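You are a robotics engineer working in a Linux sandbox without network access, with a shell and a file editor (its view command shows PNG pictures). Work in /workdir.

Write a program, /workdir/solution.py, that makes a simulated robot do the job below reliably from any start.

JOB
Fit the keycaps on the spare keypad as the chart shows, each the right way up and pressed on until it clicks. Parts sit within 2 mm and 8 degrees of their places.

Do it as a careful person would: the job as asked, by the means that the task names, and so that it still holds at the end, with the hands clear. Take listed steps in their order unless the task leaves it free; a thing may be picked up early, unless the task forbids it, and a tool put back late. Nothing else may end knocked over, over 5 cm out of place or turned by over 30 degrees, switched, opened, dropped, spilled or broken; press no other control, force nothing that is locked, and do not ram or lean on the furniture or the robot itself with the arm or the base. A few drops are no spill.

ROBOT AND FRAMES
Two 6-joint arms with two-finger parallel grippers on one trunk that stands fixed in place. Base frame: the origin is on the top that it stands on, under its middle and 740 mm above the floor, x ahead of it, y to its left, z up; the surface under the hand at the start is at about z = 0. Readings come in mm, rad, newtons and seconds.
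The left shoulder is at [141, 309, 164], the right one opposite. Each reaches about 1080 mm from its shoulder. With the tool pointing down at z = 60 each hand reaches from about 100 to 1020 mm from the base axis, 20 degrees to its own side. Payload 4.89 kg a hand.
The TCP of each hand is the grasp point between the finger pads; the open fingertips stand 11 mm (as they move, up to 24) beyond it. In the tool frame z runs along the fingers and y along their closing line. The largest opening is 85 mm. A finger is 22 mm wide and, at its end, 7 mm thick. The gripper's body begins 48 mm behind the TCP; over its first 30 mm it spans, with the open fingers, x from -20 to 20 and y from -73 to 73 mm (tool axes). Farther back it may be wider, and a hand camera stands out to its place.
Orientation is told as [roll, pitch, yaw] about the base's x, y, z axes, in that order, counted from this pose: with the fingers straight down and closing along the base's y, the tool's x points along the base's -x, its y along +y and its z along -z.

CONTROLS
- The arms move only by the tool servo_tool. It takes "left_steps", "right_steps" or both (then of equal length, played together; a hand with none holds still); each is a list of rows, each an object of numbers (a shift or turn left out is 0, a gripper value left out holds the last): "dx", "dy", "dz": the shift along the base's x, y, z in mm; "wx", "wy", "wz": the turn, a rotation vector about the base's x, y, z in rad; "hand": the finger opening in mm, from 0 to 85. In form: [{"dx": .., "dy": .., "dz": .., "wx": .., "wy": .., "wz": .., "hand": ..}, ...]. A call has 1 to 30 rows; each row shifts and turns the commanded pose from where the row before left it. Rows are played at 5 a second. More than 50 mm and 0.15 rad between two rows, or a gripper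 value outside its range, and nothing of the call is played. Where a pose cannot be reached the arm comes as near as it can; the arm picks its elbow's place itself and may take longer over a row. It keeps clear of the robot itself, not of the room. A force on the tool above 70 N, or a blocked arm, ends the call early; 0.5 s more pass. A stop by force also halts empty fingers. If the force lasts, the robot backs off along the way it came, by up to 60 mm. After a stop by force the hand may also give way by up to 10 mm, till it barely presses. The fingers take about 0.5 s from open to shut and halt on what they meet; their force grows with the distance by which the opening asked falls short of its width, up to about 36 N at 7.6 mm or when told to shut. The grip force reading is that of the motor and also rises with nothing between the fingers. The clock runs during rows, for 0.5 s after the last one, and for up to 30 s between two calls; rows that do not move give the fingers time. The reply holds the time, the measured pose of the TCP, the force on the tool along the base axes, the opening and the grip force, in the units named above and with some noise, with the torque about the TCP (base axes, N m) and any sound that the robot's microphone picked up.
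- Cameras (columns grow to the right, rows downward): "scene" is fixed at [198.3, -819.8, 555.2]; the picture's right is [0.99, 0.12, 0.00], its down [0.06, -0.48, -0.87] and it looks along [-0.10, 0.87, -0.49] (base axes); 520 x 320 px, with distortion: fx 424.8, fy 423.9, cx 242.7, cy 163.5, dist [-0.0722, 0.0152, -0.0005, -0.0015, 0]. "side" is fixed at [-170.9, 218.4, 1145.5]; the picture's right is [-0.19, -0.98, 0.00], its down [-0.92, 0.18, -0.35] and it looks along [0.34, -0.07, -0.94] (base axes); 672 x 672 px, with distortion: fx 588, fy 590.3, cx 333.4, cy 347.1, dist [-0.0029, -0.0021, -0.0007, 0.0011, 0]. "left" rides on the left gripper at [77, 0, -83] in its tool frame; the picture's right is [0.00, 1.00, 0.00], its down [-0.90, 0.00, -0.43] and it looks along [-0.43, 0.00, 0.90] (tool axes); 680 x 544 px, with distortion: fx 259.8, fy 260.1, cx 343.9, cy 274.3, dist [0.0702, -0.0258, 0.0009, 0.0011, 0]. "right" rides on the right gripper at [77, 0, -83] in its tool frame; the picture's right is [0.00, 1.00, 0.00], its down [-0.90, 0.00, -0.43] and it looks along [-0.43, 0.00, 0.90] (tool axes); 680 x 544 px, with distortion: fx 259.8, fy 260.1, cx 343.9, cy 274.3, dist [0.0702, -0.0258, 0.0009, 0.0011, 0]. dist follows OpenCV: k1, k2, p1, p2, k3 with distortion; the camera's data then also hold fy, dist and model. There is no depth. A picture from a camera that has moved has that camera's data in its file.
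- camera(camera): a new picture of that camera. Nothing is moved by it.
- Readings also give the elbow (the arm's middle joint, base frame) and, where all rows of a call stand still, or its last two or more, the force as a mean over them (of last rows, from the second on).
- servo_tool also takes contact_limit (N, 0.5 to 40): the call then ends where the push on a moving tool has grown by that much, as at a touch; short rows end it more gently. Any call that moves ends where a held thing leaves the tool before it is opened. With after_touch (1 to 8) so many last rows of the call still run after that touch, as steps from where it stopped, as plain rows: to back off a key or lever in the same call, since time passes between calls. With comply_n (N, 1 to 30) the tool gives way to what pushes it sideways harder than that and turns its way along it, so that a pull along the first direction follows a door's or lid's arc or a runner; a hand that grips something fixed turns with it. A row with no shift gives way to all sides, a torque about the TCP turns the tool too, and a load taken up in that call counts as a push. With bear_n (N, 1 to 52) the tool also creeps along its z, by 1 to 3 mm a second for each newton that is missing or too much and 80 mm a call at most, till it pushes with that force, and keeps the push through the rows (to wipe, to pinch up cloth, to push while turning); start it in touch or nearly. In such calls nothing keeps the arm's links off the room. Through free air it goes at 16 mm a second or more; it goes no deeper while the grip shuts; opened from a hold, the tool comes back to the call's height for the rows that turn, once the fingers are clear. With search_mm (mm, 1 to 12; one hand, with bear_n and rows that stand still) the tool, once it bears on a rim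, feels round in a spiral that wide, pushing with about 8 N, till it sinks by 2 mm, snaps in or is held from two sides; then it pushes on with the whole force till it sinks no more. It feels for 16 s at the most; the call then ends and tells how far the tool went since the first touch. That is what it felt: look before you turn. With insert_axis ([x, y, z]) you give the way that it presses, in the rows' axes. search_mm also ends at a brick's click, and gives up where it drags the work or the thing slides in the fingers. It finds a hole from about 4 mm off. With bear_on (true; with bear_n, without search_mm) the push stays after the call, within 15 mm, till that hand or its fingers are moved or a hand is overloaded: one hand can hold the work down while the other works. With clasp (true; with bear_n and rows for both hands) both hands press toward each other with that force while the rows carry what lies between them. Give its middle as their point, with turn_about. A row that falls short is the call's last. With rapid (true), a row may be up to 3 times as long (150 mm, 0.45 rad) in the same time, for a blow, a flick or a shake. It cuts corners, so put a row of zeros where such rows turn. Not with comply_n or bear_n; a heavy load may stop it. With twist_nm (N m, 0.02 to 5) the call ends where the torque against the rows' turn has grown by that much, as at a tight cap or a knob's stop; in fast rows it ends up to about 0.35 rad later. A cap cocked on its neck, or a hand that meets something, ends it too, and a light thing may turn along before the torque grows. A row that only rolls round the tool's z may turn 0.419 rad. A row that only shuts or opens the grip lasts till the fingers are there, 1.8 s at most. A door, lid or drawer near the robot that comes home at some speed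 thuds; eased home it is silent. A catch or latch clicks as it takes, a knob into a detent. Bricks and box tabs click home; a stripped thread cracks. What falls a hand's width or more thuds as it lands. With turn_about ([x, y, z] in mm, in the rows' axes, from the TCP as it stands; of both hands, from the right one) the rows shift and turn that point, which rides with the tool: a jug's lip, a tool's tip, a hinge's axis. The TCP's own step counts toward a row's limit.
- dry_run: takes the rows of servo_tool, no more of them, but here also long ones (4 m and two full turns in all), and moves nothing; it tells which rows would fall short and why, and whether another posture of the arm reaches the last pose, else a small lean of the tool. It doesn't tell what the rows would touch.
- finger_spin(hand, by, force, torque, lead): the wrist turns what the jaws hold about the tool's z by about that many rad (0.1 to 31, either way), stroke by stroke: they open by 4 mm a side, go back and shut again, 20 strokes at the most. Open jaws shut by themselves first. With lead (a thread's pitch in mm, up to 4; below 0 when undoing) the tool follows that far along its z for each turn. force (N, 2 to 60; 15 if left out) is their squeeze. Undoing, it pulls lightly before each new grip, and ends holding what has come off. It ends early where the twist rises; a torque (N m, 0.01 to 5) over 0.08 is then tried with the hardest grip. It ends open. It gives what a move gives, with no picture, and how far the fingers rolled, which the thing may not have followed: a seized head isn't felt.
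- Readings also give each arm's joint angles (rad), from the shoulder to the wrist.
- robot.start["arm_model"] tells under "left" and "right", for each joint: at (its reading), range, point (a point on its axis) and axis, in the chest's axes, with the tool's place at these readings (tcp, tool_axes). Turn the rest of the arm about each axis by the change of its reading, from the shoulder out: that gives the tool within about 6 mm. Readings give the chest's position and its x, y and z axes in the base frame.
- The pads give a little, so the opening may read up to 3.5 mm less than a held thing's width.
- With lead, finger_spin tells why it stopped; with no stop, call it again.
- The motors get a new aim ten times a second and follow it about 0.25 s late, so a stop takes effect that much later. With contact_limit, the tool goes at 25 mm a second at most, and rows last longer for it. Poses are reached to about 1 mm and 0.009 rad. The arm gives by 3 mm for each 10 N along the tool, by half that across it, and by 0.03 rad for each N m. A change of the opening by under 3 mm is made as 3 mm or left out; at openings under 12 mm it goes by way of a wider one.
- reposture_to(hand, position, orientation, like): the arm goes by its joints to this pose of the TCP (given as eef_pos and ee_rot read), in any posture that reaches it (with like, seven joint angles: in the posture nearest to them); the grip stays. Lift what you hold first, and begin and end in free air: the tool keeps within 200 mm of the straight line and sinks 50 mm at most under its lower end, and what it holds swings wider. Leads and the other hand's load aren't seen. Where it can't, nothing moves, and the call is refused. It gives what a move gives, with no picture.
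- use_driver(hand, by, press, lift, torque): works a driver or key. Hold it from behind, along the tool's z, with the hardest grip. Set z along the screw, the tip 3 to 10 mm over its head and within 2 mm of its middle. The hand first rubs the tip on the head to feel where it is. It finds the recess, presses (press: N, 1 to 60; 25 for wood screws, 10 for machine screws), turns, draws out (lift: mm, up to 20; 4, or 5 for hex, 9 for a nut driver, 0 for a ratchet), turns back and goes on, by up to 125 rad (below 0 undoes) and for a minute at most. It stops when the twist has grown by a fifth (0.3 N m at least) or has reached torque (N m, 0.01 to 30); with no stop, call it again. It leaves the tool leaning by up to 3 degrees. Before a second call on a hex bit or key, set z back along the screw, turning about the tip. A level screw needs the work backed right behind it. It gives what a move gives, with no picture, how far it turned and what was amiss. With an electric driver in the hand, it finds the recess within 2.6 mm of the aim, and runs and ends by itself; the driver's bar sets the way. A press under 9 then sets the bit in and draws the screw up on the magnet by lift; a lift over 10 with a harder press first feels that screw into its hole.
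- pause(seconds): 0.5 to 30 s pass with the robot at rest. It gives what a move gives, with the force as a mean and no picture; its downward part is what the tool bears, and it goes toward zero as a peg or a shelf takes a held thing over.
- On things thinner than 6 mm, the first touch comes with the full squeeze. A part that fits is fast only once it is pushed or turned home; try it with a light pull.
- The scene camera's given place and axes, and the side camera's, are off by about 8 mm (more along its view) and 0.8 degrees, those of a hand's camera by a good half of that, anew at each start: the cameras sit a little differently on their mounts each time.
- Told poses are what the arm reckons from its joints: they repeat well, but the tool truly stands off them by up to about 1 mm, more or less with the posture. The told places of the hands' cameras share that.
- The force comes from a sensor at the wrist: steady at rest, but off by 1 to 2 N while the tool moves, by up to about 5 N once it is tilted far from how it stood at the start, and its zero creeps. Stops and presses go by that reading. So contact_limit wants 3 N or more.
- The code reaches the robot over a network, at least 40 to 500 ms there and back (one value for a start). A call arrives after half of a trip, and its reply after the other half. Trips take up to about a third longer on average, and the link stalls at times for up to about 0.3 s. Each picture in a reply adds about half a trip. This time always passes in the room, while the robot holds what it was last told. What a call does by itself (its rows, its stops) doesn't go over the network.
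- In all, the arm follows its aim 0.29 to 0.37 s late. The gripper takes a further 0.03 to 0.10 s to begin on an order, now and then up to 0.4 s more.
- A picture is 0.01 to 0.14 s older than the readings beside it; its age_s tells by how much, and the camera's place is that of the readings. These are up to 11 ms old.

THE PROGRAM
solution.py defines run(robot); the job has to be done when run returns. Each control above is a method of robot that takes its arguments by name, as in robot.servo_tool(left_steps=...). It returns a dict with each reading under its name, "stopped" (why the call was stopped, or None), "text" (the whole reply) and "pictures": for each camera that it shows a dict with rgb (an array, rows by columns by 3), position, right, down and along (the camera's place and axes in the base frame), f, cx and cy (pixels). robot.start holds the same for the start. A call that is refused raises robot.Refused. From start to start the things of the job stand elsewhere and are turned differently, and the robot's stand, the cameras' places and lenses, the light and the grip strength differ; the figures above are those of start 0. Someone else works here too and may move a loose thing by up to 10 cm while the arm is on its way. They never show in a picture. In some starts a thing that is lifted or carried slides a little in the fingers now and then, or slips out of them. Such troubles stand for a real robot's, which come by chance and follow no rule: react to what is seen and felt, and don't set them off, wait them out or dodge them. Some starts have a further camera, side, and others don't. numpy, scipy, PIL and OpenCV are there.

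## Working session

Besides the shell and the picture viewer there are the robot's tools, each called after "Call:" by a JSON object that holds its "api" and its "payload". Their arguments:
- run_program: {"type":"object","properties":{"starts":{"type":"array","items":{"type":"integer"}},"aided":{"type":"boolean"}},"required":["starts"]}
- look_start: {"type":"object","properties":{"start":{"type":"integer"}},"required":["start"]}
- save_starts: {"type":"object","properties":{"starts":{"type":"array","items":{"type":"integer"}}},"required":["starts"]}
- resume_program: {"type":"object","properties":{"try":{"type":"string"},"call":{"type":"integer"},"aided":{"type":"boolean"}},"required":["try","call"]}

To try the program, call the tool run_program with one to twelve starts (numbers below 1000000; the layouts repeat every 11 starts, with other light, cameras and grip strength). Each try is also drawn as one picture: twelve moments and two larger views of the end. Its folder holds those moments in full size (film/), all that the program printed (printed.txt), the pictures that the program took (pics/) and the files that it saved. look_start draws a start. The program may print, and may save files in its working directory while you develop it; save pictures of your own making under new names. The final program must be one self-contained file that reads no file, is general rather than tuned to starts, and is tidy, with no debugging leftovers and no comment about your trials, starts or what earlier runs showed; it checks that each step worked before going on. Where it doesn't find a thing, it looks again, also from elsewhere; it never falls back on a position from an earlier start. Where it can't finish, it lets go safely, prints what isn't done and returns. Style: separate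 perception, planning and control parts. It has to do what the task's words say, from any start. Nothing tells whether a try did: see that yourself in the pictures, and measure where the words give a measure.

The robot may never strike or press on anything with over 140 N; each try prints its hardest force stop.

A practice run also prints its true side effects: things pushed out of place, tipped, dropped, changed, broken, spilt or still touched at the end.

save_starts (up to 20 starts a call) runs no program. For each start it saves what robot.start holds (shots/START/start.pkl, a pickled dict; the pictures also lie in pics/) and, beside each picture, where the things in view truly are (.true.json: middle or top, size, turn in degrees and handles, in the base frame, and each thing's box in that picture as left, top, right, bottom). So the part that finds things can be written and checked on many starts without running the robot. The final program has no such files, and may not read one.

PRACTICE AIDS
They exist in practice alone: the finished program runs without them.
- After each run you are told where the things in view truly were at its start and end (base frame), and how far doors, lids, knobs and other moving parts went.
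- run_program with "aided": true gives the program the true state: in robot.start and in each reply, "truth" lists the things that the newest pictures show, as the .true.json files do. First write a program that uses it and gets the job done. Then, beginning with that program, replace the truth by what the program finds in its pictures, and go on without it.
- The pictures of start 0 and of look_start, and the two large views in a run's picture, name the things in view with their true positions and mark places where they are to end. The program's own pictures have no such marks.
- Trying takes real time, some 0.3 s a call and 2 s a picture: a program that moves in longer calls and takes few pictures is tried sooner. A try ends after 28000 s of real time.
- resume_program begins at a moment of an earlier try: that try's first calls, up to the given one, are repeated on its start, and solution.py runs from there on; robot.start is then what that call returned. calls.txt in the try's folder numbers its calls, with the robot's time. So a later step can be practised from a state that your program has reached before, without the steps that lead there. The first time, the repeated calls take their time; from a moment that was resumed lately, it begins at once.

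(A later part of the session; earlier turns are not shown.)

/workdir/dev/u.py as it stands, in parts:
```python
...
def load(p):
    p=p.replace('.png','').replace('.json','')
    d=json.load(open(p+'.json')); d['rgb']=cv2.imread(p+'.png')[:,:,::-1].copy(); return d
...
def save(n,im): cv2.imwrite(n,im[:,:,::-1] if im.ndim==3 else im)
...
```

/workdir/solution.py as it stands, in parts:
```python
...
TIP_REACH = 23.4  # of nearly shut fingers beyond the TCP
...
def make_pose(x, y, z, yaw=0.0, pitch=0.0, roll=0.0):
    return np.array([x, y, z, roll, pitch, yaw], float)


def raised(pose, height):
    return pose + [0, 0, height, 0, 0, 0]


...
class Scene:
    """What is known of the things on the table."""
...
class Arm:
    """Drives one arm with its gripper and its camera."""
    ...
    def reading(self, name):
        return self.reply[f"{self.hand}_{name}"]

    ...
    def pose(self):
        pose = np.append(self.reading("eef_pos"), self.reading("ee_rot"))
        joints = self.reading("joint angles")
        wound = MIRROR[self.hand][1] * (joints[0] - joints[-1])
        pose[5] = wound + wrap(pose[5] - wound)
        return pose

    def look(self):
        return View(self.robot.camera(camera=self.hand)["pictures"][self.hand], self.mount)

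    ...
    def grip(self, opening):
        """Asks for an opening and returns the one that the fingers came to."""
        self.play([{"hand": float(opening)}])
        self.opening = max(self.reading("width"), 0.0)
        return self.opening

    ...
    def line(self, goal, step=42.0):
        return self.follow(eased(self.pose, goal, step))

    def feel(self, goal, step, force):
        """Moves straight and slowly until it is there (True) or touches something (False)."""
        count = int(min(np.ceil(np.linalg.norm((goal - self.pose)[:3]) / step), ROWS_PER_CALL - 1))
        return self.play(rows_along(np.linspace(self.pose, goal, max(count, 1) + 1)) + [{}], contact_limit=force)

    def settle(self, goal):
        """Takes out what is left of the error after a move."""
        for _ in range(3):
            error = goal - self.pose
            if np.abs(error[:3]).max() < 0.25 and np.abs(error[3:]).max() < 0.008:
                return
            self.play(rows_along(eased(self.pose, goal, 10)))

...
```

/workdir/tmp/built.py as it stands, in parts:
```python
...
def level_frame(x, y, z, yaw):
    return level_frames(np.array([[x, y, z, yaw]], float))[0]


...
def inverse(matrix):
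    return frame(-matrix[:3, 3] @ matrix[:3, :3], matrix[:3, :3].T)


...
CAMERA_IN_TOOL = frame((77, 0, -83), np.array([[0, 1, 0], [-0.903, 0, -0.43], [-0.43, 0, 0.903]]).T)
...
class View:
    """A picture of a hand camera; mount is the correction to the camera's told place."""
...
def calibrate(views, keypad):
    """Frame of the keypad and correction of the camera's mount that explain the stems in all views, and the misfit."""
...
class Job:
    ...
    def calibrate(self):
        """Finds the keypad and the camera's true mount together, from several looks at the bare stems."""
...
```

```bash
cd /workdir; ls runs | tail -20; ls runs/011*/ ; ls runs/011*/pics | head -80 | tr '\n' ' '; cat runs/011_*24*/trace.txt | cut -c1-220; cat dev/sol.py dev/data.py
```

```text
002_start1
003_start0
004_start0
005_start0
006_start0
007_start0
008_start0
009_start2
009_start5
010_start10
010_start11
010_start12
010_start14
010_start15
010_start17
010_start18
010_start19
010_start9
011_start22
011_start24
runs/011_start22/:
calls.txt
film
film.png
pics
printed.txt
solution.py
trace.txt

runs/011_start24/:
calls.txt
film
film.png
pics
printed.txt
solution.py
trace.txt
runs/011_start22/pics: 000_left.json 000_left.png 000_right.json 000_right.png 000_scene.json 000_scene.png 000_side.json 000_side.png 015_right.json 015_right.png 019_right.json 019_right.png 022_right.json 022_right.png 026_right.json 026_right.png 029_right.json 029_right.png 033_right.json 033_right.png 039_right.json 039_right.png 042_right.json 042_right.png 046_right.json 046_right.png 050_right.json 050_right.png 056_right.json 056_right.png 072_left.json 072_left.png 076_left.json 076_left.png 079_left.json 079_left.png 085_left.json 085_left.png 088_left.json 088_left.png 092_left.json 092_left.png 096_left.json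 096_left.png 114_left.json 114_left.png 135_left.json 135_left.png 149_left.json 149_left.png 166_left.json 166_left.png 180_left.json 180_left.png 200_left.json 200_left.png 217_left.json 217_left.png 236_left.json 236_left.png 255_left.json 255_left.png 273_left.json 273_left.png 290_left.json 290_left.png 309_left.json 309_left.png 323_left.json 323_left.png 335_left.json 335_left.png 349_left.json 349_left.png 361_left.json 361_left.png 375_left.json 375_left.png 388_left.json CAL right [ 168.1 -108.1] -90.05080581180681 0.22510215415891044
survey [224.   81.9 209.6  -0.    0.4   0.1] unseen ['2', '4', '5']
survey [215.3 270.9 198.6   0.    0.4   2.6] unseen ['2', '5']
survey [ 105.  -217.1  178.9   -0.     0.1    1.1] unseen []
CAL left [ 167.6 -107.6] -90.15846159934875 0.18274403903679642
touched on the way down 9 [  84.4 -193.7   44.2   -0.     0.    -2.7]
touched on the way down 9 [  84.8 -193.8   44.3   -0.     0.    -2.7]
touched on the way down 9 [  84.8 -194.2   44.4   -0.    -0.    -2.7]
touched on the way down 9 [  85.2 -194.1   44.5    0.    -0.    -2.7]
touched on the way down 9 [  84.9 -193.7   44.4   -0.     0.    -2.7]
touched on the way down 9 [  84.7 -193.7   44.4   -0.     0.    -2.7]
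touched on the way down 9 [  84.8 -193.9   44.4   -0.     0.    -2.7]
touched on the way down 9 [  84.9 -194.3   44.4   -0.    -0.    -2.8]
take ENT 0.975 [ 197.  -258.3] grasp [  0.    0.  -61.9] True 0 width 20.0 186.3
  in hand [ 0.3 -0.3  0. ] -0.4 0.852 F [-0.1, -0.2, 0.0]
set down ENT [ 190. -270.] 0.29998327976520045
take ENT 0.966 [ 190.2 -270. ] grasp [   0.    0. -180.] True 0 width 20.0 217.6
  in hand [-0.2 -0.2 -0. ] -0.4 0.853 F [-0.6, -0.2, -0.3]
set down ENT [ 190. -270.] 0.3021956873748799
take ENT 0.959 [ 190.4 -269.6] grasp [   0.    0. -180.] True 0 width 20.0 245.0
  in hand [-0.2 -0.  -0. ] 0.1 0.834 F [0.1, -0.7, -0.1]
set down ENT [ 190. -270.] 0.09999999999999787
take ENT 0.954 [ 190.6 -270.3] grasp [   0.     0.  -180.2] True 0 width 20.0 272.6
  in hand [-0.1  0.2  0. ] 0.3 0.827 F [0.0, -0.4, 0.0]
set down ENT [ 190. -270.] 0.10034165810544948
take ENT 0.965 [ 190.2 -269.8] grasp [   0.     0.  -179.8] True 0 width 20.0 299.8
  in hand [-0.  0. -0.] 0.1 0.846 F [-0.1, -0.3, -0.3]
set down ENT [ 190. -270.] -0.000911808122410207
take ENT 0.951 [ 189.8 -270.4] grasp [   0.    0. -179.] True 0 width 20.0 327.1
DROPPED stopped in row 5 (left hand): the held thing left the tool; the commanded pose is now the measured one [ 157.7 -183.8   80.    -0.     0.    -3.1]
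survey [ 120.6 -195.1  132.7    0.    -0.1   -2.9] unseen []
take ENT 0.976 [ 170.4 -232.2] grasp [   0.     0.  -149.6] True 0 width 20.0 347.2
  in hand [-0.5 -0.2  0. ] -0.6 0.848 F [-0.3, 0.2, 0.0]
set down ENT [ 190. -270.] 0.09977642513740648
take ENT 0.966 [ 189.3 -271.1] grasp [   0.    0. -180.] True 0 width 20.0 374.8
  in hand [-0.5  0.  -0. ] 0.0 0.844 F [-0.5, -0.4, -0.1]
set down ENT [ 190. -270.] -0.10103333944309156
take DEL 0.981 [ 114.4 -268.9] grasp [   0.     0.  -116.3] True 0 width 20.0 400.1
  in hand [ 0.1 -0.3 -0. ] 0.1 0.859 F [-0.4, 0.1, 0.1]
set down DEL [ 130. -240.] 0.39970047702755807
take DEL 0.975 [ 131.  -239.8] grasp [   0.    0. -180.] True 0 width 20.0 429.1
  in hand [-0.3  0.1 -0. ] 0.2 0.854 F [-0.8, -0.4, -0.2]
set down DEL [ 130. -240.] 0.09999999999999076
take DEL 0.979 [ 129.2 -239.5] grasp [   0.     0.  -179.8] True 0 width 20.0 456.1
  in hand [ 0.6 -0.2  0. ] 0.3 0.834 F [-1.0, -0.1, -0.3]
set down DEL [ 130. -240.] 1.0008284797023563
take DEL 0.971 [ 130.3 -238.9] grasp [   0.     0.  -180.1] True 0 width 20.0 483.1
  in hand [-0.5 -0.1 -0. ] -0.2 0.868 F [-0.6, -0.7, 0.1]
set down DEL [ 130. -240.] -0.0009633975380936022
take DEL 0.974 [ 130.  -239.8] grasp [   0.     0.  -179.8] True 0 width 20.0 510.1
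  in hand [ 0.1  0.  -0. ] 0.2 0.867 F [-0.2, 0.1, 0.1]
set down DEL [ 130. -240.] 0.0030985521753308376
take DEL 0.975 [ 129.9 -240.4] grasp [   0.     0.  -180.1] True 0 width 20.0 537.6
  in hand [-0.3 -0.2  0. ] -0.4 0.871 F [-0.5, 0.2, -0.4]
  insert [0. 0.] True 3.1 [-0.4  0.2] F [1.1, 0.2, 1.6]
  press 1.8 [(20.7, np.float64(0.5), 'snap')] 557.5
take 8 0.99 [99.  89.9] grasp [   0.     0.  -183.4] True 1 width 20.0 570.8
  in hand [-0.4  0.1  0. ] 0.1 0.878 F [-0.2, 0.5, 0.0]
  insert [0. 0.] True 3.7 [-0.   0.2] F [-0.6, -0.4, 0.3]
  press 1.8 [(21.2, np.float64(0.1), 'snap')] 593.7
take 0 0.991 [191.9 123.7] grasp [  0.    0.  -43.8] True 0 width 20.0 611.0
  in hand [-0.1  0.2 -0. ] -0.4 0.902 F [-0.5, 0.3, -0.2]
  insert [0. 0.] True 4.0 [0.1 0.2] F [-0.8, 0.0, 0.4]
  press 1.7 [(21.0, np.float64(0.4), 'snap')] 636.8
take 1 0.991 [ 87.9 173.4] grasp [ 0.   0.  60.1] True 9 width 20.0 656.0
  in hand [0.1 0.1 0. ] 1.1 0.834 F [-0.1, 0.5, -0.6]
set down 1 [160.  60.] 0.20037965782087497
take 1 0.994 [160.4  59.5] grasp [  0.   0. -90.] True 0 width 20.0 689.6
  in hand [-0.4  0.1 -0. ] 0.6 0.831 F [-0.8, 0.2, -0.4]
set down 1 [160.  60.] 0.200410035865751
take 1 0.99 [159.9  59.8] grasp [  0.    0.  -90.3] True 0 width 20.0 716.8
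  in hand [-0.8 -0.1 -0. ] 0.8 0.819 F [-0.3, 0.1, -0.1]
set down 1 [160.  60.] -0.10037610752158344
take 1 0.992 [160.   60.4] grasp [  0.    0.  -90.2] True 0 width 20.0 744.3
  in hand [-0.5 -0.2  0. ] 1.0 0.812 F [-0.5, 0.2, 0.2]
set down 1 [160.  60.] -0.19933186683706694
take 1 0.993 [159.7  60.1] grasp [  0.   0. -90.] True 0 width 20.0 771.4
  in hand [0.4 0.  0. ] -0.1 0.817 F [-0.4, 0.9, -0.4]
set down 1 [160.  60.] -3.552713678800501e-15
take 1 0.993 [160.2  60.1] grasp [  0.    0.  -90.4] True 0 width 20.0 798.7
  in hand [-0.2  0.1  0. ] 0.6 0.823 F [-0.5, 0.3, -0.5]
set down 1 [160.  60.] 0.19926974611522041
take 1 0.992 [159.3  60. ] grasp [  0.   0. -90.] True 0 width 20.0 826.0
  in hand [-0.1  0.   0. ] 0.5 0.83 F [-0.2, 0.2, 0.0]
set down 1 [160.  60.] 0.3024106249460985
take 1 0.994 [160.5  60.1] grasp [  0.   0. -90.] True 0 width 20.0 853.3
  in hand [ 0.2  0.1 -0. ] 0.5 0.833 F [0.1, 0.4, 0.0]
set down 1 [160.  60.] -0.0009295113125062926
take 4 0.992 [249.6 192.3] grasp [   0.    0. -104.] True 0 width 20.0 882.8
  in hand [-0.4 -0.2  0. ] 0.2 0.868 F [-0.5, 0.4, 0.0]
set down 4 [220.  90.] -0.00014771401540514262
take 4 0.993 [220.6  89.9] grasp [  0.    0.  -90.9] True 0 width 20.0 911.8
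  in hand [-0.3 -0.2 -0. ] 0.3 0.866 F [-0.4, 0.2, -0.1]
set down 4 [220.  90.] 0.30000000000000426
take 4 0.993 [220.4  90.6] grasp [  0.    0.  -89.7] True 0 width 20.0 940.5
  in hand [-0.5 -0.1  0. ] 0.0 0.874 F [-0.5, 0.1, -0.3]
  insert [0. 0.] True 3.8 [-0.1  0.5] F [-0.4, -0.5, 0.2]
  press 1.8 [(20.7, np.float64(0.0), 'snap')] 960.9
take CLR 0.992 [100.9  39.1] grasp [  0.    0.  -12.3] True 20 width 20.0 977.7
  in hand [-0.2  0.1  0. ] -0.5 0.919 F [-1.0, 0.1, -0.4]
  insert [0. 0.] True 3.7 [ 0.2 -0.6] F [-0.4, 0.0, 0.3]
  press 1.7 [(20.2, np.float64(0.2), 'snap')] 997.7
take 5 0.98 [ 164.  -331.5] grasp [   0.   -15.  -131.4] False 55 width 20.0 1018.0
set down 5 [ 190. -330.] 1.0005975387777433
take 5 0.992 [ 189.9 -328.8] grasp [  0.    0.  -90.8] True 0 width 20.0 1044.0
  in hand [-0.4  0.1  0. ] 0.3 0.856 F [-0.5, -0.3, -0.3]
set down 5 [ 130. -240.] 0.1999999999999993
take 5 0.994 [ 129.3 -239.5] grasp [  0.    0.  -90.1] True 0 width 20.0 1072.5
  in hand [-0.5  0.1 -0. ] 0.1 0.86 F [-0.3, -0.2, -0.2]
set down 5 [ 130. -240.] -0.3999999999999986
take 5 0.994 [ 129.9 -239.6] grasp [  0.    0.  -90.2] True 0 width 20.0 1099.8
  in hand [-0.7 -0.1 -0. ] 0.5 0.846 F [-0.7, -0.3, -0.7]
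set down 5 [ 130. -240.] 7.105427357601002e-15
take 5 0.994 [ 130.5 -240.3] grasp [  0.    0.  -89.9] True 0 width 20.0 1127.2
  in hand [-0.2 -0.1 -0. ] 0.3 0.856 F [-0.7, -0.8, 0.5]
set down 5 [ 130. -240.] 0.19924660522546844
take 5 0.994 [ 130.2 -241.2] grasp [  0.    0.  -90.2] True 0 width 20.0 1154.9
  in hand [ 0.   0.2 -0. ] 0.2 0.848 F [-0.7, 0.1, -0.6]
set down 5 [ 130. -240.] 0.3044798674815965
take 5 0.994 [ 130.2 -240.2] grasp [  0.   0. -90.] True 0 width 20.0 1182.8
  in hand [-0.2 -0.3 -0. ] 0.2 0.867 F [-0.5, -0.7, -0.3]
set down 5 [ 130. -240.] 0.20000000000001705
take 5 0.993 [ 130.2 -239.9] grasp [  0.    0.  -90.3] True 0 width 20.0 1208.1
  in hand [ 2.1 -0.  -0. ] -0.2 0.808 F [-0.4, -0.3, -0.9]
set down 5 [ 130. -240.] 2.500000000000007
take 7 0.981 [   6.2 -298.4] grasp [  0. -15. -79.] False 55 width 20.0 1239.8
set down 7 [  40. -240.] 0.0
take 7 0.994 [  39.9 -239.4] grasp [  0.    0.  -89.3] True 0 width 20.0 1265.3
  in hand [-0.6  0.1  0. ] -0.0 0.835 F [-0.5, 0.1, -0.4]
set down 7 [220.  90.] -0.0009090920388956647
take 7 0.994 [220.   90.5] grasp [  0.   0. -90.] True 0 width 20.0 1294.1
  in hand [-0.6 -0.2  0. ] 0.1 0.844 F [-0.6, 0.2, -0.4]
set down 7 [220.  90.] -0.0008078914705649254
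take 7 0.993 [220.3  90.1] grasp [  0.    0.  -89.4] True 0 width 20.0 1322.7
  in hand [-0.8  0.3  0. ] -0.5 0.837 F [-0.3, 0.4, -0.6]
set down 7 [220.  90.] -0.19780113840715785
take 7 0.994 [220.5  89.3] grasp [  0.    0.  -90.6] True 0 width 20.0 1350.9
  in hand [-0.7  0.2  0. ] 0.1 0.822 F [-0.6, 0.2, -0.8]
set down 7 [220.  90.] -0.49962166085612125
take 7 0.994 [220.2  90.1] grasp [  0.   0. -90.] True 0 width 20.0 1378.8
  in hand [-0.4  0.1  0. ] -0.3 0.822 F [-0.6, 0.4, -0.4]
set down 7 [220.  90.] -0.0006423035598288607
take 7 0.993 [219.4  90.1] grasp [  0.    0.  -89.7] True 0 width 20.0 1404.2
  in hand [-0.6  0.3 -0. ] -0.1 0.815 F [-0.3, 1.2, -0.9]
set down 7 [220.  90.] 0.30083213987077784
take 7 0.994 [220.9  89.4] grasp [  0.    0.  -90.1] True 0 width 20.0 1432.9
  in hand [ 0.1 -0.   0. ] 0.0 0.789 F [-0.9, 0.8, -0.7]
set down 7 [220.  90.] 0.00014119611926588505
take 6 0.991 [  69.6 -109.7] grasp [  0.    0.  -37.5] False 72 width 20.0 1467.2
set down 6 [  40. -240.] 0.0004510763968355036
take 6 0.994 [  39.8 -240.2] grasp [  0.    0.  -90.2] True 0 width 20.0 1492.6
  in hand [-0.5 -0.1  0. ] -0.7 0.907 F [-0.9, -0.5, -1.0]
  insert [0. 0.] True 4.0 [0.4 0.1] F [-0.5, 0.6, 0.2]
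  press 1.7 [(19.8, np.float64(0.0), 'snap')] 1520.1
take 00 0.989 [  -5.4 -148.1] grasp [ 0.   0.  11.2] True 0 width 20.0 1560.8
  in hand [ 2.   0.1 -0. ] -0.3 0.896 F [0.2, 0.3, -0.6]
set down 00 [  40. -120.] 2.300814878794341
take 00 0.989 [  39.9 -119.8] grasp [0. 0. 0.] True 0 width 20.0 1586.6
  in hand [ 0.2  0.1 -0. ] -0.0 0.936 F [0.3, 0.2, -0.5]
  insert [0. 0.] True 3.0 [0.2 0. ] F [1.0, 0.1, -0.3]
  press 1.8 [(24.1, np.float64(0.0), 'snap')] 1602.8
take 3 0.994 [106.8 240.2] grasp [ 0.  0. 38.] True 0 width 20.0 1619.1
  in hand [ 0.3  0.2 -0. ] 0.8 0.948 F [0.1, 0.6, -0.6]
  insert [0. 0.] True 3.2 [ 0.1 -0.3] F [0.6, 0.4, -0.3]
  press 1.6 [(24.2, np.float64(-0.1), 'snap')] 1640.8
take 2 0.993 [ 174.2 -428. ] grasp [  0.   45.  -29.6] False 92 width 20.0 1661.4
set down 2 [160. 120.] 0.0997495930898964
take 2 0.993 [159.9 119.9] grasp [  0.    0.  -89.6] True 0 width 20.0 1700.8
  in hand [-0.3 -0.1 -0. ] 1.1 0.938 F [0.5, 0.7, -0.2]
  insert [0. 0.] True 2.8 [ 0.1 -0.2] F [0.8, 0.4, 0.5]
  press 1.6 [(24.2, np.float64(0.1), 'snap')] 1729.5
import glob,os,sys
sys.path.insert(0,'/workdir/dev')
from u import load,save,json,pickle
_src=''.join(open(f).read() for f in sorted(glob.glob('/workdir/src/*.py')))
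open('/workdir/tmp/built.py','w').write(_src)
sys.path.insert(0,'/workdir/tmp')
from built import *
import built, time
from sol import *
TN={'zero':'0','one':'1','two':'2','three':'3','four':'4','five':'5','six':'6','seven':'7','eight':'8','nine':'9','double zero':'00','clear':'CLR','delete':'DEL','enter':'ENT'}
RUNS=sorted(glob.glob('/workdir/runs/009_*')+glob.glob('/workdir/runs/010_*'))
def dataset(run):
    o=pickle.load(open(run+'/out.pkl','rb')); V=[]
    for f in sorted(glob.glob(run+'/pics/*.png')):
        n,c=os.path.basename(f)[:-4].split('_')
        if n=='000': continue
        p=load(f); v=View(p,o['mount'][c]); v.file=f; v.hand=c; v.rgb=p['rgb']; V.append(v)
    caps=[Cap(TN[n[:-7]],level_frame(*t['centre'],np.radians(t['yaw']))) for n,t in o['truth'].items() if n.endswith('keycap')]
    t=o['truth']['keypad chart']
    sc=Scene(); sc.keypad=o['keypad']['right']; sc.loose=caps
    sc.chart=level_frame(*t['centre'][:2],0,np.radians(t['yaw']))@frame((0,-96.5,5))@nudge([0,0,0,CHART_LEAN,0,0])
    return V,sc,o
```

```bash
cd /workdir; ls shots | head -30 | tr '\n' ' '; python3 - <<'E'
import json
t=json.load(open('shots/2/pics/000_side.true.json')) if __import__('os').path.exists('shots/2/pics/000_side.true.json') else None
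import glob
f=sorted(glob.glob('shots/2/pics/*.true.json'))
print(f)
t=json.load(open(f[-1]))
print(json.dumps(t)[:3000])
E
cat runs/011_start24/printed.txt | head; ls runs/011_start24/pics | wc -l
```

```text
0 1 10 11 12 13 14 15 16 17 18 19 2 3 4 5 6 7 8 9 ['shots/2/pics/000_left.true.json', 'shots/2/pics/000_right.true.json', 'shots/2/pics/000_scene.true.json', 'shots/2/pics/000_side.true.json']
{"time_s": 0.0, "things": [{"name": "seven keycap", "centre": [6.0, -298.0, 7.0], "size": [20.0, 20.0, 14.0], "yaw": -78.0, "tilt": 0, "foot_top_z": [0.0, 14.0], "box": [461, 389, 472, 398]}, {"name": "eight keycap", "centre": [99.0, 90.0, 7.0], "size": [20.0, 20.0, 14.0], "yaw": 177.0, "tilt": 0, "foot_top_z": [0.0, 14.0], "box": [325, 425, 340, 437]}, {"name": "nine keycap", "centre": [85.0, -194.0, 7.0], "size": [20.0, 20.0, 14.0], "yaw": -67.0, "tilt": 0, "foot_top_z": [0.0, 14.0]}, {"name": "four keycap", "centre": [250.0, 192.0, 7.0], "size": [20.0, 20.0, 14.0], "yaw": -104.0, "tilt": 0, "foot_top_z": [0.0, 14.0]}, {"name": "five keycap", "centre": [165.0, -331.0, 7.0], "size": [20.0, 20.0, 14.0], "yaw": -130.0, "tilt": 0, "foot_top_z": [0.0, 14.0]}, {"name": "six keycap", "centre": [70.0, -110.0, 7.0], "size": [20.0, 20.0, 14.0], "yaw": 143.0, "tilt": 0, "foot_top_z": [0.0, 14.0]}, {"name": "one keycap", "centre": [88.0, 173.0, 7.0], "size": [20.0, 20.0, 14.0], "yaw": 60.0, "tilt": 0, "foot_top_z": [0.0, 14.0], "box": [303, 439, 318, 451]}, {"name": "two keycap", "centre": [175.0, -428.0, 7.0], "size": [20.0, 20.0, 14.0], "yaw": 61.0, "tilt": 0, "foot_top_z": [0.0, 14.0], "box": [422, 368, 433, 375]}, {"name": "three keycap", "centre": [107.0, 240.0, 7.0], "size": [20.0, 20.0, 14.0], "yaw": -52.0, "tilt": 0, "foot_top_z": [0.0, 14.0], "box": [272, 448, 284, 460]}, {"name":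 "clear keycap", "centre": [101.0, 39.0, 7.0], "size": [20.0, 20.0, 14.0], "yaw": -12.0, "tilt": 0, "foot_top_z": [0.0, 14.0], "box": [340, 418, 355, 430]}, {"name": "delete keycap", "centre": [115.0, -269.0, 7.0], "size": [20.0, 20.0, 14.0], "yaw": -26.0, "tilt": 0, "foot_top_z": [0.0, 14.0]}, {"name": "double zero keycap", "centre": [-5.0, -148.0, 7.0], "size": [20.0, 20.0, 14.0], "yaw": -79.0, "tilt": 0, "foot_top_z": [0.0, 14.0], "box": [434, 406, 447, 416]}, {"name": "zero keycap", "centre": [192.0, 124.0, 7.0], "size": [45.0, 20.0, 14.0], "yaw": 137.0, "tilt": 0, "foot_top_z": [0.0, 14.0], "box": [277, 419, 290, 434]}, {"name": "enter keycap", "centre": [197.0, -258.0, 7.0], "size": [20.0, 45.0, 14.0], "yaw": 28.0, "tilt": 0, "foot_top_z": [0.0, 14.0]}, {"name": "keypad chart", "centre": [350.0, -175.0, 133.0], "size": [420.0, 193.0, 265.0], "yaw": -84.0, "tilt": 0, "foot_top_z": [0.0, 265.0], "box": [238, 266, 387, 413]}]}
Not fitted: ['1', '5', '7', '9', 'ENT']
254
```

View /workdir/runs/011_start24/film.png

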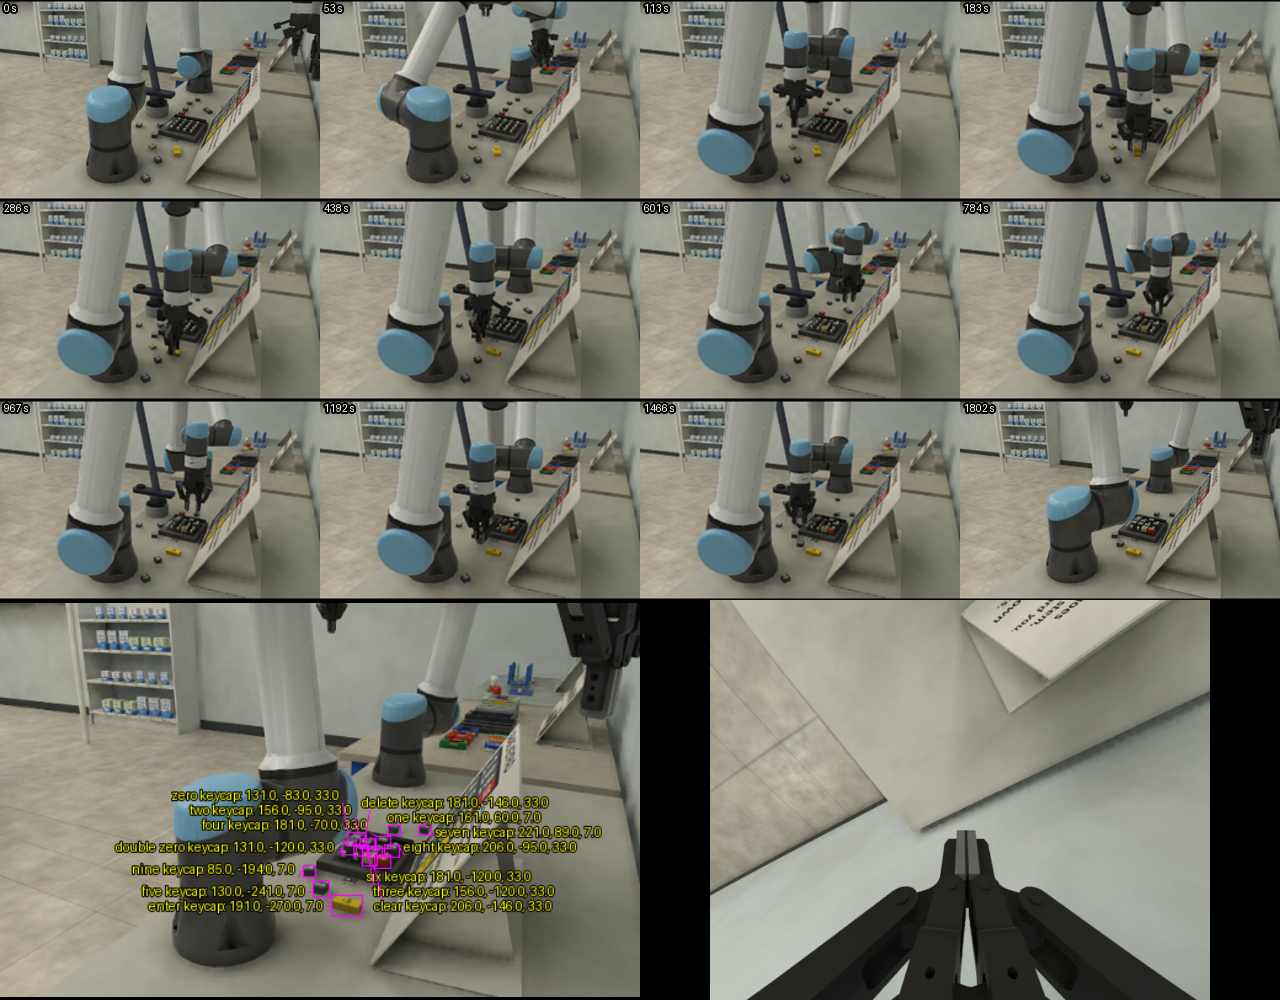

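```bash
cd /workdir; sed -n 85,125p runs/011_start24/calls.txt | cut -c1-260; ls runs/011_start24/pics | grep png | sort -n | head -40 | tr '\n' ' '
```

```text
85 115.1 s dry_run
86 115.2 s camera
87 115.5 s dry_run
88 116.9 s servo_tool
89 116.9 s dry_run
90 119.4 s servo_tool
91 119.5 s dry_run
92 121.0 s servo_tool
93 122.3 s dry_run
94 123.6 s servo_tool
95 123.6 s dry_run
96 123.7 s camera
97 124.1 s dry_run
98 125.4 s servo_tool
99 125.5 s dry_run
100 128.0 s servo_tool
101 128.0 s dry_run
102 129.5 s servo_tool
103 130.7 s dry_run
104 132.1 s servo_tool
105 132.1 s dry_run
106 132.2 s camera
107 132.5 s dry_run
108 133.9 s servo_tool
109 133.9 s dry_run
110 136.3 s servo_tool
111 136.4 s dry_run
112 137.9 s servo_tool
113 139.2 s dry_run
114 140.5 s servo_tool
115 140.6 s dry_run
116 140.7 s camera
117 141.1 s dry_run
118 142.4 s servo_tool
119 142.5 s dry_run
120 145.1 s servo_tool
121 145.2 s dry_run
122 146.7 s servo_tool
123 148.0 s dry_run
124 149.3 s servo_tool
125 149.4 s dry_run
000_left.png 000_right.png 000_scene.png 000_side.png 015_right.png 019_right.png 022_right.png 026_right.png 029_right.png 033_right.png 039_right.png 043_right.png 047_right.png 050_right.png 066_left.png 070_left.png 073_left.png 079_left.png 082_left.png 086_left.png 091_left.png 102_left.png 113_left.png 124_left.png 135_left.png 146_left.png 157_left.png 168_left.png 179_left.png 193_left.png 206_left.png 220_left.png 233_left.png 247_left.png 260_left.png 274_left.png 287_left.png 301_left.png 313_left.png 330_left.png 
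```

```bash
cd /workdir; cat src/*.py > tmp/lib.py; cat tmp/lib.py > solution.py; cat >> solution.py <<'E'

def run(robot):
    print(robot.start["text"])
    arm = Arm(robot, "left", Scene())
    arm.look()
    p = arm.pose
    print(p)
    c, s = np.cos(p[5]), np.sin(p[5])
    for dx in (0, 1, 2, 3, 4, 5):
        g = p.copy(); g[:2] += dx * np.array([c, s]); g[2] = 50
        arm.line(raised(arm.pose, 5), 10)
        arm.line(g, 10); arm.settle(g)
        ok = arm.feel(raised(g, -17), 1.5, 4)
        print(dx, ok, arm.pose.round(2), arm.reading("contact_force"), arm.reading("torque"), arm.reading("width"))
    arm.look()
E
```

```text
(no output)
```

Call:
{"api": "resume_program", "payload": {"try": "011_start24", "call": 90}}

```text
start 24: the program ran to its end; ended at 169 s after 42 calls; force stops 0; side effects: none; picture: runs/012_start24/film.png
truly, at the start (base frame, mm): seven keycap middle [6.0, -298.0, 7.0], turned -78.0 degrees; eight keycap middle [99.0, 90.0, 7.0], turned 177.0 degrees; nine keycap middle [85.0, -194.0, 7.0], turned -67.0 degrees; four keycap middle [250.0, 192.0, 7.0], turned -104.0 degrees; five keycap middle [165.0, -331.0, 7.0], turned -130.0 degrees; six keycap middle [70.0, -110.0, 7.0], turned 143.0 degrees; one keycap middle [88.0, 173.0, 7.0], turned 60.0 degrees; two keycap middle [175.0, -428.0, 7.0], turned 61.0 degrees; three keycap middle [107.0, 240.0, 7.0], turned -52.0 degrees; clear keycap middle [101.0, 39.0, 7.0], turned -12.0 degrees; delete keycap middle [115.0, -269.0, 7.0], turned -26.0 degrees; double zero keycap middle [-5.0, -148.0, 7.0], turned -79.0 degrees; zero keycap middle [192.0, 124.0, 7.0], turned 137.0 degrees; enter keycap middle [197.0, -258.0, 7.0], turned 28.0 degrees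; keypad chart middle [350.0, -175.0, 133.0], turned -84.0 degrees
truly, at the end (base frame, mm): seven keycap middle [6.0, -298.0, 7.0], turned -78.0 degrees; eight keycap middle [99.0, 90.0, 7.0], turned 177.0 degrees; nine keycap middle [85.0, -194.0, 7.0], turned -67.0 degrees; four keycap middle [250.0, 192.0, 7.0], turned -104.0 degrees; five keycap middle [165.0, -331.0, 7.0], turned -130.0 degrees; six keycap middle [70.0, -110.0, 7.0], turned 143.0 degrees; one keycap middle [88.0, 173.0, 7.0], turned 60.0 degrees; two keycap middle [175.0, -428.0, 7.0], turned 61.0 degrees; three keycap middle [107.0, 240.0, 7.0], turned -52.0 degrees; clear keycap middle [101.0, 39.0, 7.0], turned -12.0 degrees; delete keycap middle [115.0, -269.0, 7.0], turned -26.0 degrees; double zero keycap middle [-5.0, -148.0, 7.0], turned -79.0 degrees; zero keycap middle [192.0, 124.0, 7.0], turned 137.0 degrees; enter keycap middle [197.0, -258.0, 7.0], turned 28.0 degrees; keypad chart middle [350.0, -175.0, 133.0], turned -84.0 degrees
clock: 119.4
left_eef_pos: [84.8, -193.7, 44.4]
left_ee_rot: [-0.002, 0.0, -2.739]
left_contact_force: [0.0, 0.4, 1.3]
left_torque: [0.05, 0.02, 0.02]
left_width: 32.4
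left_grip_force: 1.2
left_joint angles: [1.311, 0.49, 0.0, 1.78, 2.269, 1.569, -1.428]
left_elbow: [105.1, 225.0, 539.1]
right_eef_pos: [-273.1, -679.7, 400.4]
right_ee_rot: [-0.004, 0.002, -2.802]
right_contact_force: [0.3, 0.2, -0.1]
right_torque: [-0.01, 0.04, 0.0]
right_width: 32.0
right_grip_force: 0.0
right_joint angles: [-2.801, -0.204, 0.0, 1.614, 1.41, 1.574, 0.002]
right_elbow: [142.9, -398.1, 580.0]
left joints allow a turn about the tool's z of: [1.571, -4.363]
chest position: [0.0, 0.1, 164.2]
chest axes: [[1.0, 0.0, 0.0], [0.0, 1.0, 0.0], [0.0, 0.0, 1.0]]
stopped in row 10 (left hand): the force on the tool changed by as much as was asked; the commanded pose now lies on the row's line, as far along as the tool got
[ 8.480e+01 -1.937e+02  4.440e+01 -2.000e-03  0.000e+00 -2.739e+00]
0 False [ 8.47e+01 -1.94e+02  4.41e+01 -1.00e-02 -0.00e+00 -2.74e+00] [-0.5, 0.5, 0.5] [-0.03, -0.05, 0.02] 32.4
1 True [ 8.41e+01 -1.94e+02  3.38e+01 -0.00e+00  1.00e-02 -2.74e+00] [-0.7, 0.6, -0.3] [-0.09, -0.1, 0.0] 32.4
2 True [  82.5  -194.2    33.2    -0.     -0.     -2.74] [-0.3, 0.1, 0.5] [-0.01, -0.04, 0.03] 32.4
3 True [  81.6  -194.6    33.     -0.     -0.     -2.74] [-0.5, 0.2, 0.4] [0.0, -0.09, 0.04] 32.4
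4 True [  81.4  -194.8    33.6    -0.     -0.     -2.74] [0.0, 0.2, -0.1] [-0.01, 0.0, 0.02] 32.4
5 True [  79.7  -196.2    33.      0.     -0.     -2.74] [0.0, 0.1, -0.4] [0.01, 0.0, 0.02] 32.4
```

```bash
cd /workdir; cat dev/u.py; cat > dev/recal.py <<'E'
from sol import *
def run_views(run):
    fs=sorted(glob.glob(run+'/pics/*.png'),key=lambda f:int(os.path.basename(f).split('_')[0]))
    V=[]
    for f in fs:
        n,c=os.path.basename(f)[:-4].split('_')
        if int(n)==0 or c not in('left','right'): continue
        p=load(f); v=View(p,np.eye(4)); v.file=f; v.hand=c; v.n=int(n); v.rgb=p['rgb']; V.append(v)
    return V
def recal(V,field):
    out={}
    for h in('right','left'):
        vs=[v for v in V if v.hand==h][:8 if h=='right' else 6]
        if h=='right': vs=vs[2:]
        if len(vs)<6: continue
        k,m,e=calibrate(vs,field); out[h]=(k,m,e)
        for v in V:
            if v.hand==h: v.frame=v.told@m
    return out
E
cat > tmp/a.py <<'E'
import sys; sys.path.insert(0,'/workdir/dev')
from recal import *
V=run_views('/workdir/runs/011_start24')
o=recal(V,level_frame(168,-108,0,-np.pi/2)); print({h:(x[0][:2,3],x[2]) for h,x in o.items()})
tiles=[]
for v in V:
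    tool=v.told@inverse(CAMERA_IN_TOOL)
    if v.hand=='left' and abs(tool[2,3]-79)<3 and np.linalg.norm(tool[:2,3]-[168,-108])<60:
        tiles.append(cv2.resize(v.rgb[290:380,300:390],None,fx=2,fy=2,interpolation=cv2.INTER_CUBIC))
print(len(tiles))
tiles=tiles[::2][:24]
while len(tiles)%6: tiles.append(tiles[0]*0)
save(np.vstack([np.hstack(tiles[i:i+6]) for i in range(0,len(tiles),6)]),'/workdir/tmp/inhand.png') if False else cv2.imwrite('/workdir/tmp/inhand.png',np.vstack([np.hstack(tiles[i:i+6]) for i in range(0,len(tiles),6)])[...,::-1])
E
OMP_NUM_THREADS=1 timeout 300 python3 tmp/a.py
```

```text
import json,cv2,numpy as np,pickle,glob
np.set_printoptions(precision=2,suppress=True,linewidth=200)
def load(p):
    p=p.replace('.png','').replace('.json','')
    d=json.load(open(p+'.json')); d['rgb']=cv2.imread(p+'.png')[:,:,::-1].copy(); return d
def KR(c):
    K=np.array([[c['f'],0,c['cx']],[0,c.get('fy',c['f']),c['cy']],[0,0,1.]])
    R=np.array([c['right'],c['down'],c['along']],float)
    return K,R,np.array(c['position'],float),np.array(c.get('dist',[0]*5),float)
def proj(c,P):
    K,R,t,d=KR(c); P=np.asarray(P,float); q=(P.reshape(-1,3)-t)@R.T
    x=q[:,0]/q[:,2]; y=q[:,1]/q[:,2]; r2=x*x+y*y; k=1+d[0]*r2+d[1]*r2*r2+d[4]*r2**3
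    xd=x*k+2*d[2]*x*y+d[3]*(r2+2*x*x); yd=y*k+d[2]*(r2+2*y*y)+2*d[3]*x*y
    return np.stack([K[0,0]*xd+K[0,2],K[1,1]*yd+K[1,2]],-1).reshape(P.shape[:-1]+(2,))
def rays(c,uv):
    K,R,t,d=KR(c); uv=np.asarray(uv,float).reshape(-1,1,2)
    n=cv2.undistortPointsIter(uv,K,d,None,None,(3,50,1e-9)).reshape(-1,2)
    v=np.c_[n,np.ones(len(n))]@R
    return t,v/np.linalg.norm(v,axis=1,keepdims=True)
def onz(c,uv,z):
    t,v=rays(c,uv); return t+v*((z-t[2])/v[:,2])[:,None]
def tri(obs):
    A=np.zeros((3,3));b=np.zeros(3)
    for c,uv in obs:
        t,v=rays(c,uv); M=np.eye(3)-np.outer(v[0],v[0]); A+=M; b+=M@t
    p=np.linalg.solve(A,b)
    return p,[float(np.linalg.norm(proj(c,p)-uv)) for c,uv in obs]
def ortho(c,x0,x1,y0,y1,z,s):
    xs=np.arange(x1,x0,-1/s); ys=np.arange(y1,y0,-1/s)
    X,Y=np.meshgrid(xs,ys,indexing='ij'); uv=proj(c,np.stack([X,Y,np.full_like(X,z)],-1)).astype(np.float32)
    return cv2.remap(c['rgb'],uv[...,0],uv[...,1],cv2.INTER_CUBIC)
def save(n,im): cv2.imwrite(n,im[:,:,::-1] if im.ndim==3 else im)
def plane(c,o,eu,ev,u0,u1,v0,v1,s,grid=20):
    us=np.arange(u0,u1,1/s); vs=np.arange(v1,v0,-1/s)
    V,U=np.meshgrid(vs,us,indexing='ij')
    uv=proj(c,np.array(o)+U[...,None]*np.array(eu)+V[...,None]*np.array(ev)).astype(np.float32)
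    im=cv2.remap(c['rgb'],uv[...,0],uv[...,1],cv2.INTER_CUBIC)
    im=(255*(im/255.)**0.6).astype(np.uint8)
    for u in range(int(np.ceil(u0/grid))*grid,int(u1),grid):
        x=int((u-u0)*s); im[::3,x]=(255,0,0); cv2.putText(im,str(u),(x+1,10),0,0.35,(255,255,0),1)
    for v in range(int(np.ceil(v0/grid))*grid,int(v1),grid):
        y=min(int((v1-v)*s),len(im)-1); im[y,::3]=(255,0,0); cv2.putText(im,str(v),(1,y-1),0,0.35,(255,255,0),1)
    return im
{'right': (array([ 168.06, -108.08]), np.float64(0.1924481825233432)), 'left': (array([ 167.66, -107.62]), np.float64(0.17466293450645196))}
42
```

View /workdir/tmp/inhand.png

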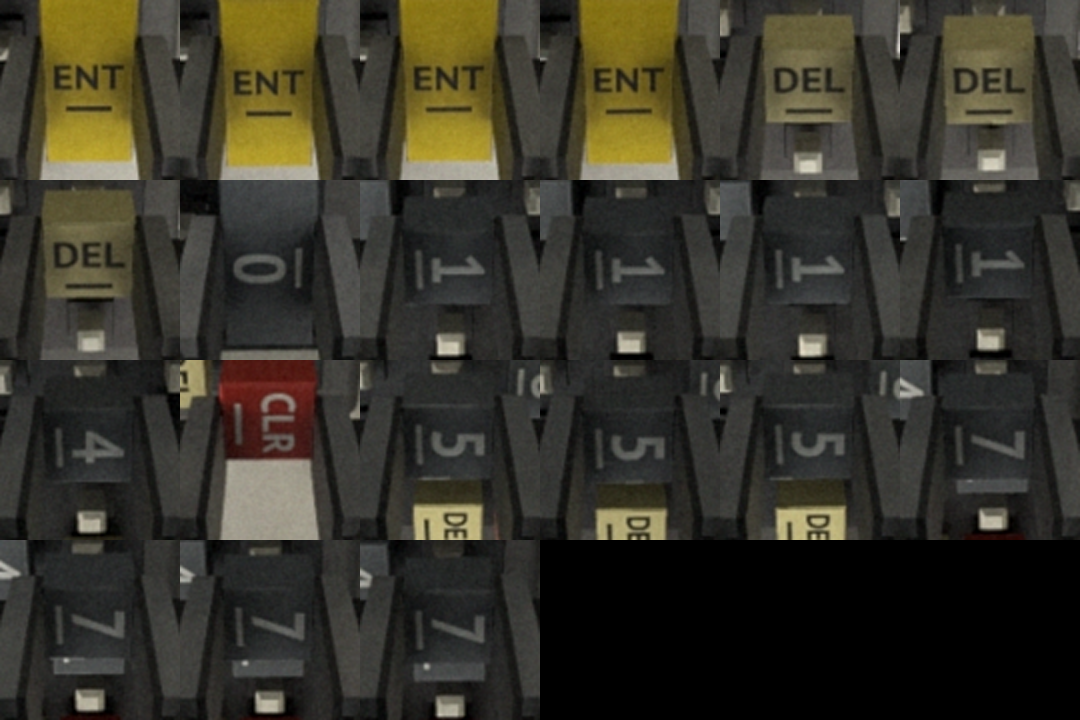

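```bash
cd /workdir; cat tmp/lib.py > solution.py; cat >> solution.py <<'E'

def run(robot):
    np.set_printoptions(precision=2, suppress=True)
    arm = Arm(robot, "left", Scene())
    arm.line(raised(arm.pose, 50), 20)
    arm.grip(0)
    def probe(x, y, yaw, dx, dy, tip=12):
        g = make_pose(x, y, 90, yaw)
        arm.line(g, 25)
        g[2] = tip + TIP_REACH
        if not arm.feel(g, 4, 4):
            print("early", arm.pose)
        arm.settle(g)
        ok = arm.feel(g + [dx, dy, 0, 0, 0, 0], 0.6, 3)
        print((x, y, round(yaw, 2)), ok, arm.pose, arm.reading("contact_force"), arm.reading("width"))
        arm.line(g, 10)
        arm.line(raised(g, 90 - g[2]), 25)
    probe(70, -155, -np.pi, 15, 0)
    probe(70, -155, -np.pi / 2, 15, 0)
    probe(120, -192, -np.pi / 2, 0, 15)
    probe(120, -192, -np.pi, 0, 15)
    probe(120, -4, -np.pi / 2, 0, -15)
    probe(120, -4, -np.pi, 0, -15)
    probe(252, -60, -np.pi, -15, 0)
    probe(200, -192, -np.pi, 0, 15)
E
```

```text
(no output)
```

Call:
{"api": "resume_program", "payload": {"try": "011_start24", "call": 90}}

```text
start 24: the program ran to its end; ended at 257 s after 85 calls; force stops 0; side effects: none; picture: runs/013_start24/film.png
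truly, at the start (base frame, mm): seven keycap middle [6.0, -298.0, 7.0], turned -78.0 degrees; eight keycap middle [99.0, 90.0, 7.0], turned 177.0 degrees; nine keycap middle [85.0, -194.0, 7.0], turned -67.0 degrees; four keycap middle [250.0, 192.0, 7.0], turned -104.0 degrees; five keycap middle [165.0, -331.0, 7.0], turned -130.0 degrees; six keycap middle [70.0, -110.0, 7.0], turned 143.0 degrees; one keycap middle [88.0, 173.0, 7.0], turned 60.0 degrees; two keycap middle [175.0, -428.0, 7.0], turned 61.0 degrees; three keycap middle [107.0, 240.0, 7.0], turned -52.0 degrees; clear keycap middle [101.0, 39.0, 7.0], turned -12.0 degrees; delete keycap middle [115.0, -269.0, 7.0], turned -26.0 degrees; double zero keycap middle [-5.0, -148.0, 7.0], turned -79.0 degrees; zero keycap middle [192.0, 124.0, 7.0], turned 137.0 degrees; enter keycap middle [197.0, -258.0, 7.0], turned 28.0 degrees; keypad chart middle [350.0, -175.0, 133.0], turned -84.0 degrees
truly, at the end (base frame, mm): seven keycap middle [6.0, -298.0, 7.0], turned -78.0 degrees; eight keycap middle [99.0, 90.0, 7.0], turned 177.0 degrees; nine keycap middle [85.0, -194.0, 7.0], turned -67.0 degrees; four keycap middle [250.0, 192.0, 7.0], turned -104.0 degrees; five keycap middle [165.0, -331.0, 7.0], turned -130.0 degrees; six keycap middle [70.0, -110.0, 7.0], turned 143.0 degrees; one keycap middle [88.0, 173.0, 7.0], turned 60.0 degrees; two keycap middle [175.0, -428.0, 7.0], turned 61.0 degrees; three keycap middle [107.0, 240.0, 7.0], turned -52.0 degrees; clear keycap middle [101.0, 39.0, 7.0], turned -12.0 degrees; delete keycap middle [115.0, -269.0, 7.0], turned -26.0 degrees; double zero keycap middle [-5.0, -148.0, 7.0], turned -79.0 degrees; zero keycap middle [192.0, 124.0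, 7.0], turned 137.0 degrees; enter keycap middle [197.0, -258.0, 7.0], turned 28.0 degrees; keypad chart middle [374.0, -174.0, 133.0], turned -88.0 degrees
(70, -155, -3.14) False [  76.9  -154.8    35.2    -0.      0.     -3.14] [-0.3, -0.2, -0.4] 0.0
(70, -155, -1.57) False [  75.7  -155.1    35.2    -0.      0.     -1.57] [-1.3, 0.1, 0.1] 0.0
(120, -192, -1.57) False [ 119.9  -184.6    35.8    -0.      0.     -1.57] [-0.3, -1.0, -0.4] 0.0
(120, -192, -3.14) False [ 120.6  -185.6    35.5     0.      0.     -3.14] [-0.5, -0.6, 0.4] 0.0
(120, -4, -1.57) False [120.2  -10.5   35.3    0.     0.    -1.57] [-0.2, 1.0, 0.6] 0.0
(120, -4, -3.14) False [120.2   -9.6   35.6    0.     0.    -3.15] [-0.3, 0.3, -0.1] 0.0
early [251.9  -59.6   89.5   -0.    -0.    -3.15]
(252, -60, -3.14) False [244.8  -59.8   35.1    0.    -0.01  -3.14] [0.0, -0.4, 0.0] 0.0
(200, -192, -3.14) False [ 200.1  -185.6    36.     -0.01    0.     -3.14] [-0.4, -0.9, -0.3] 0.0
```

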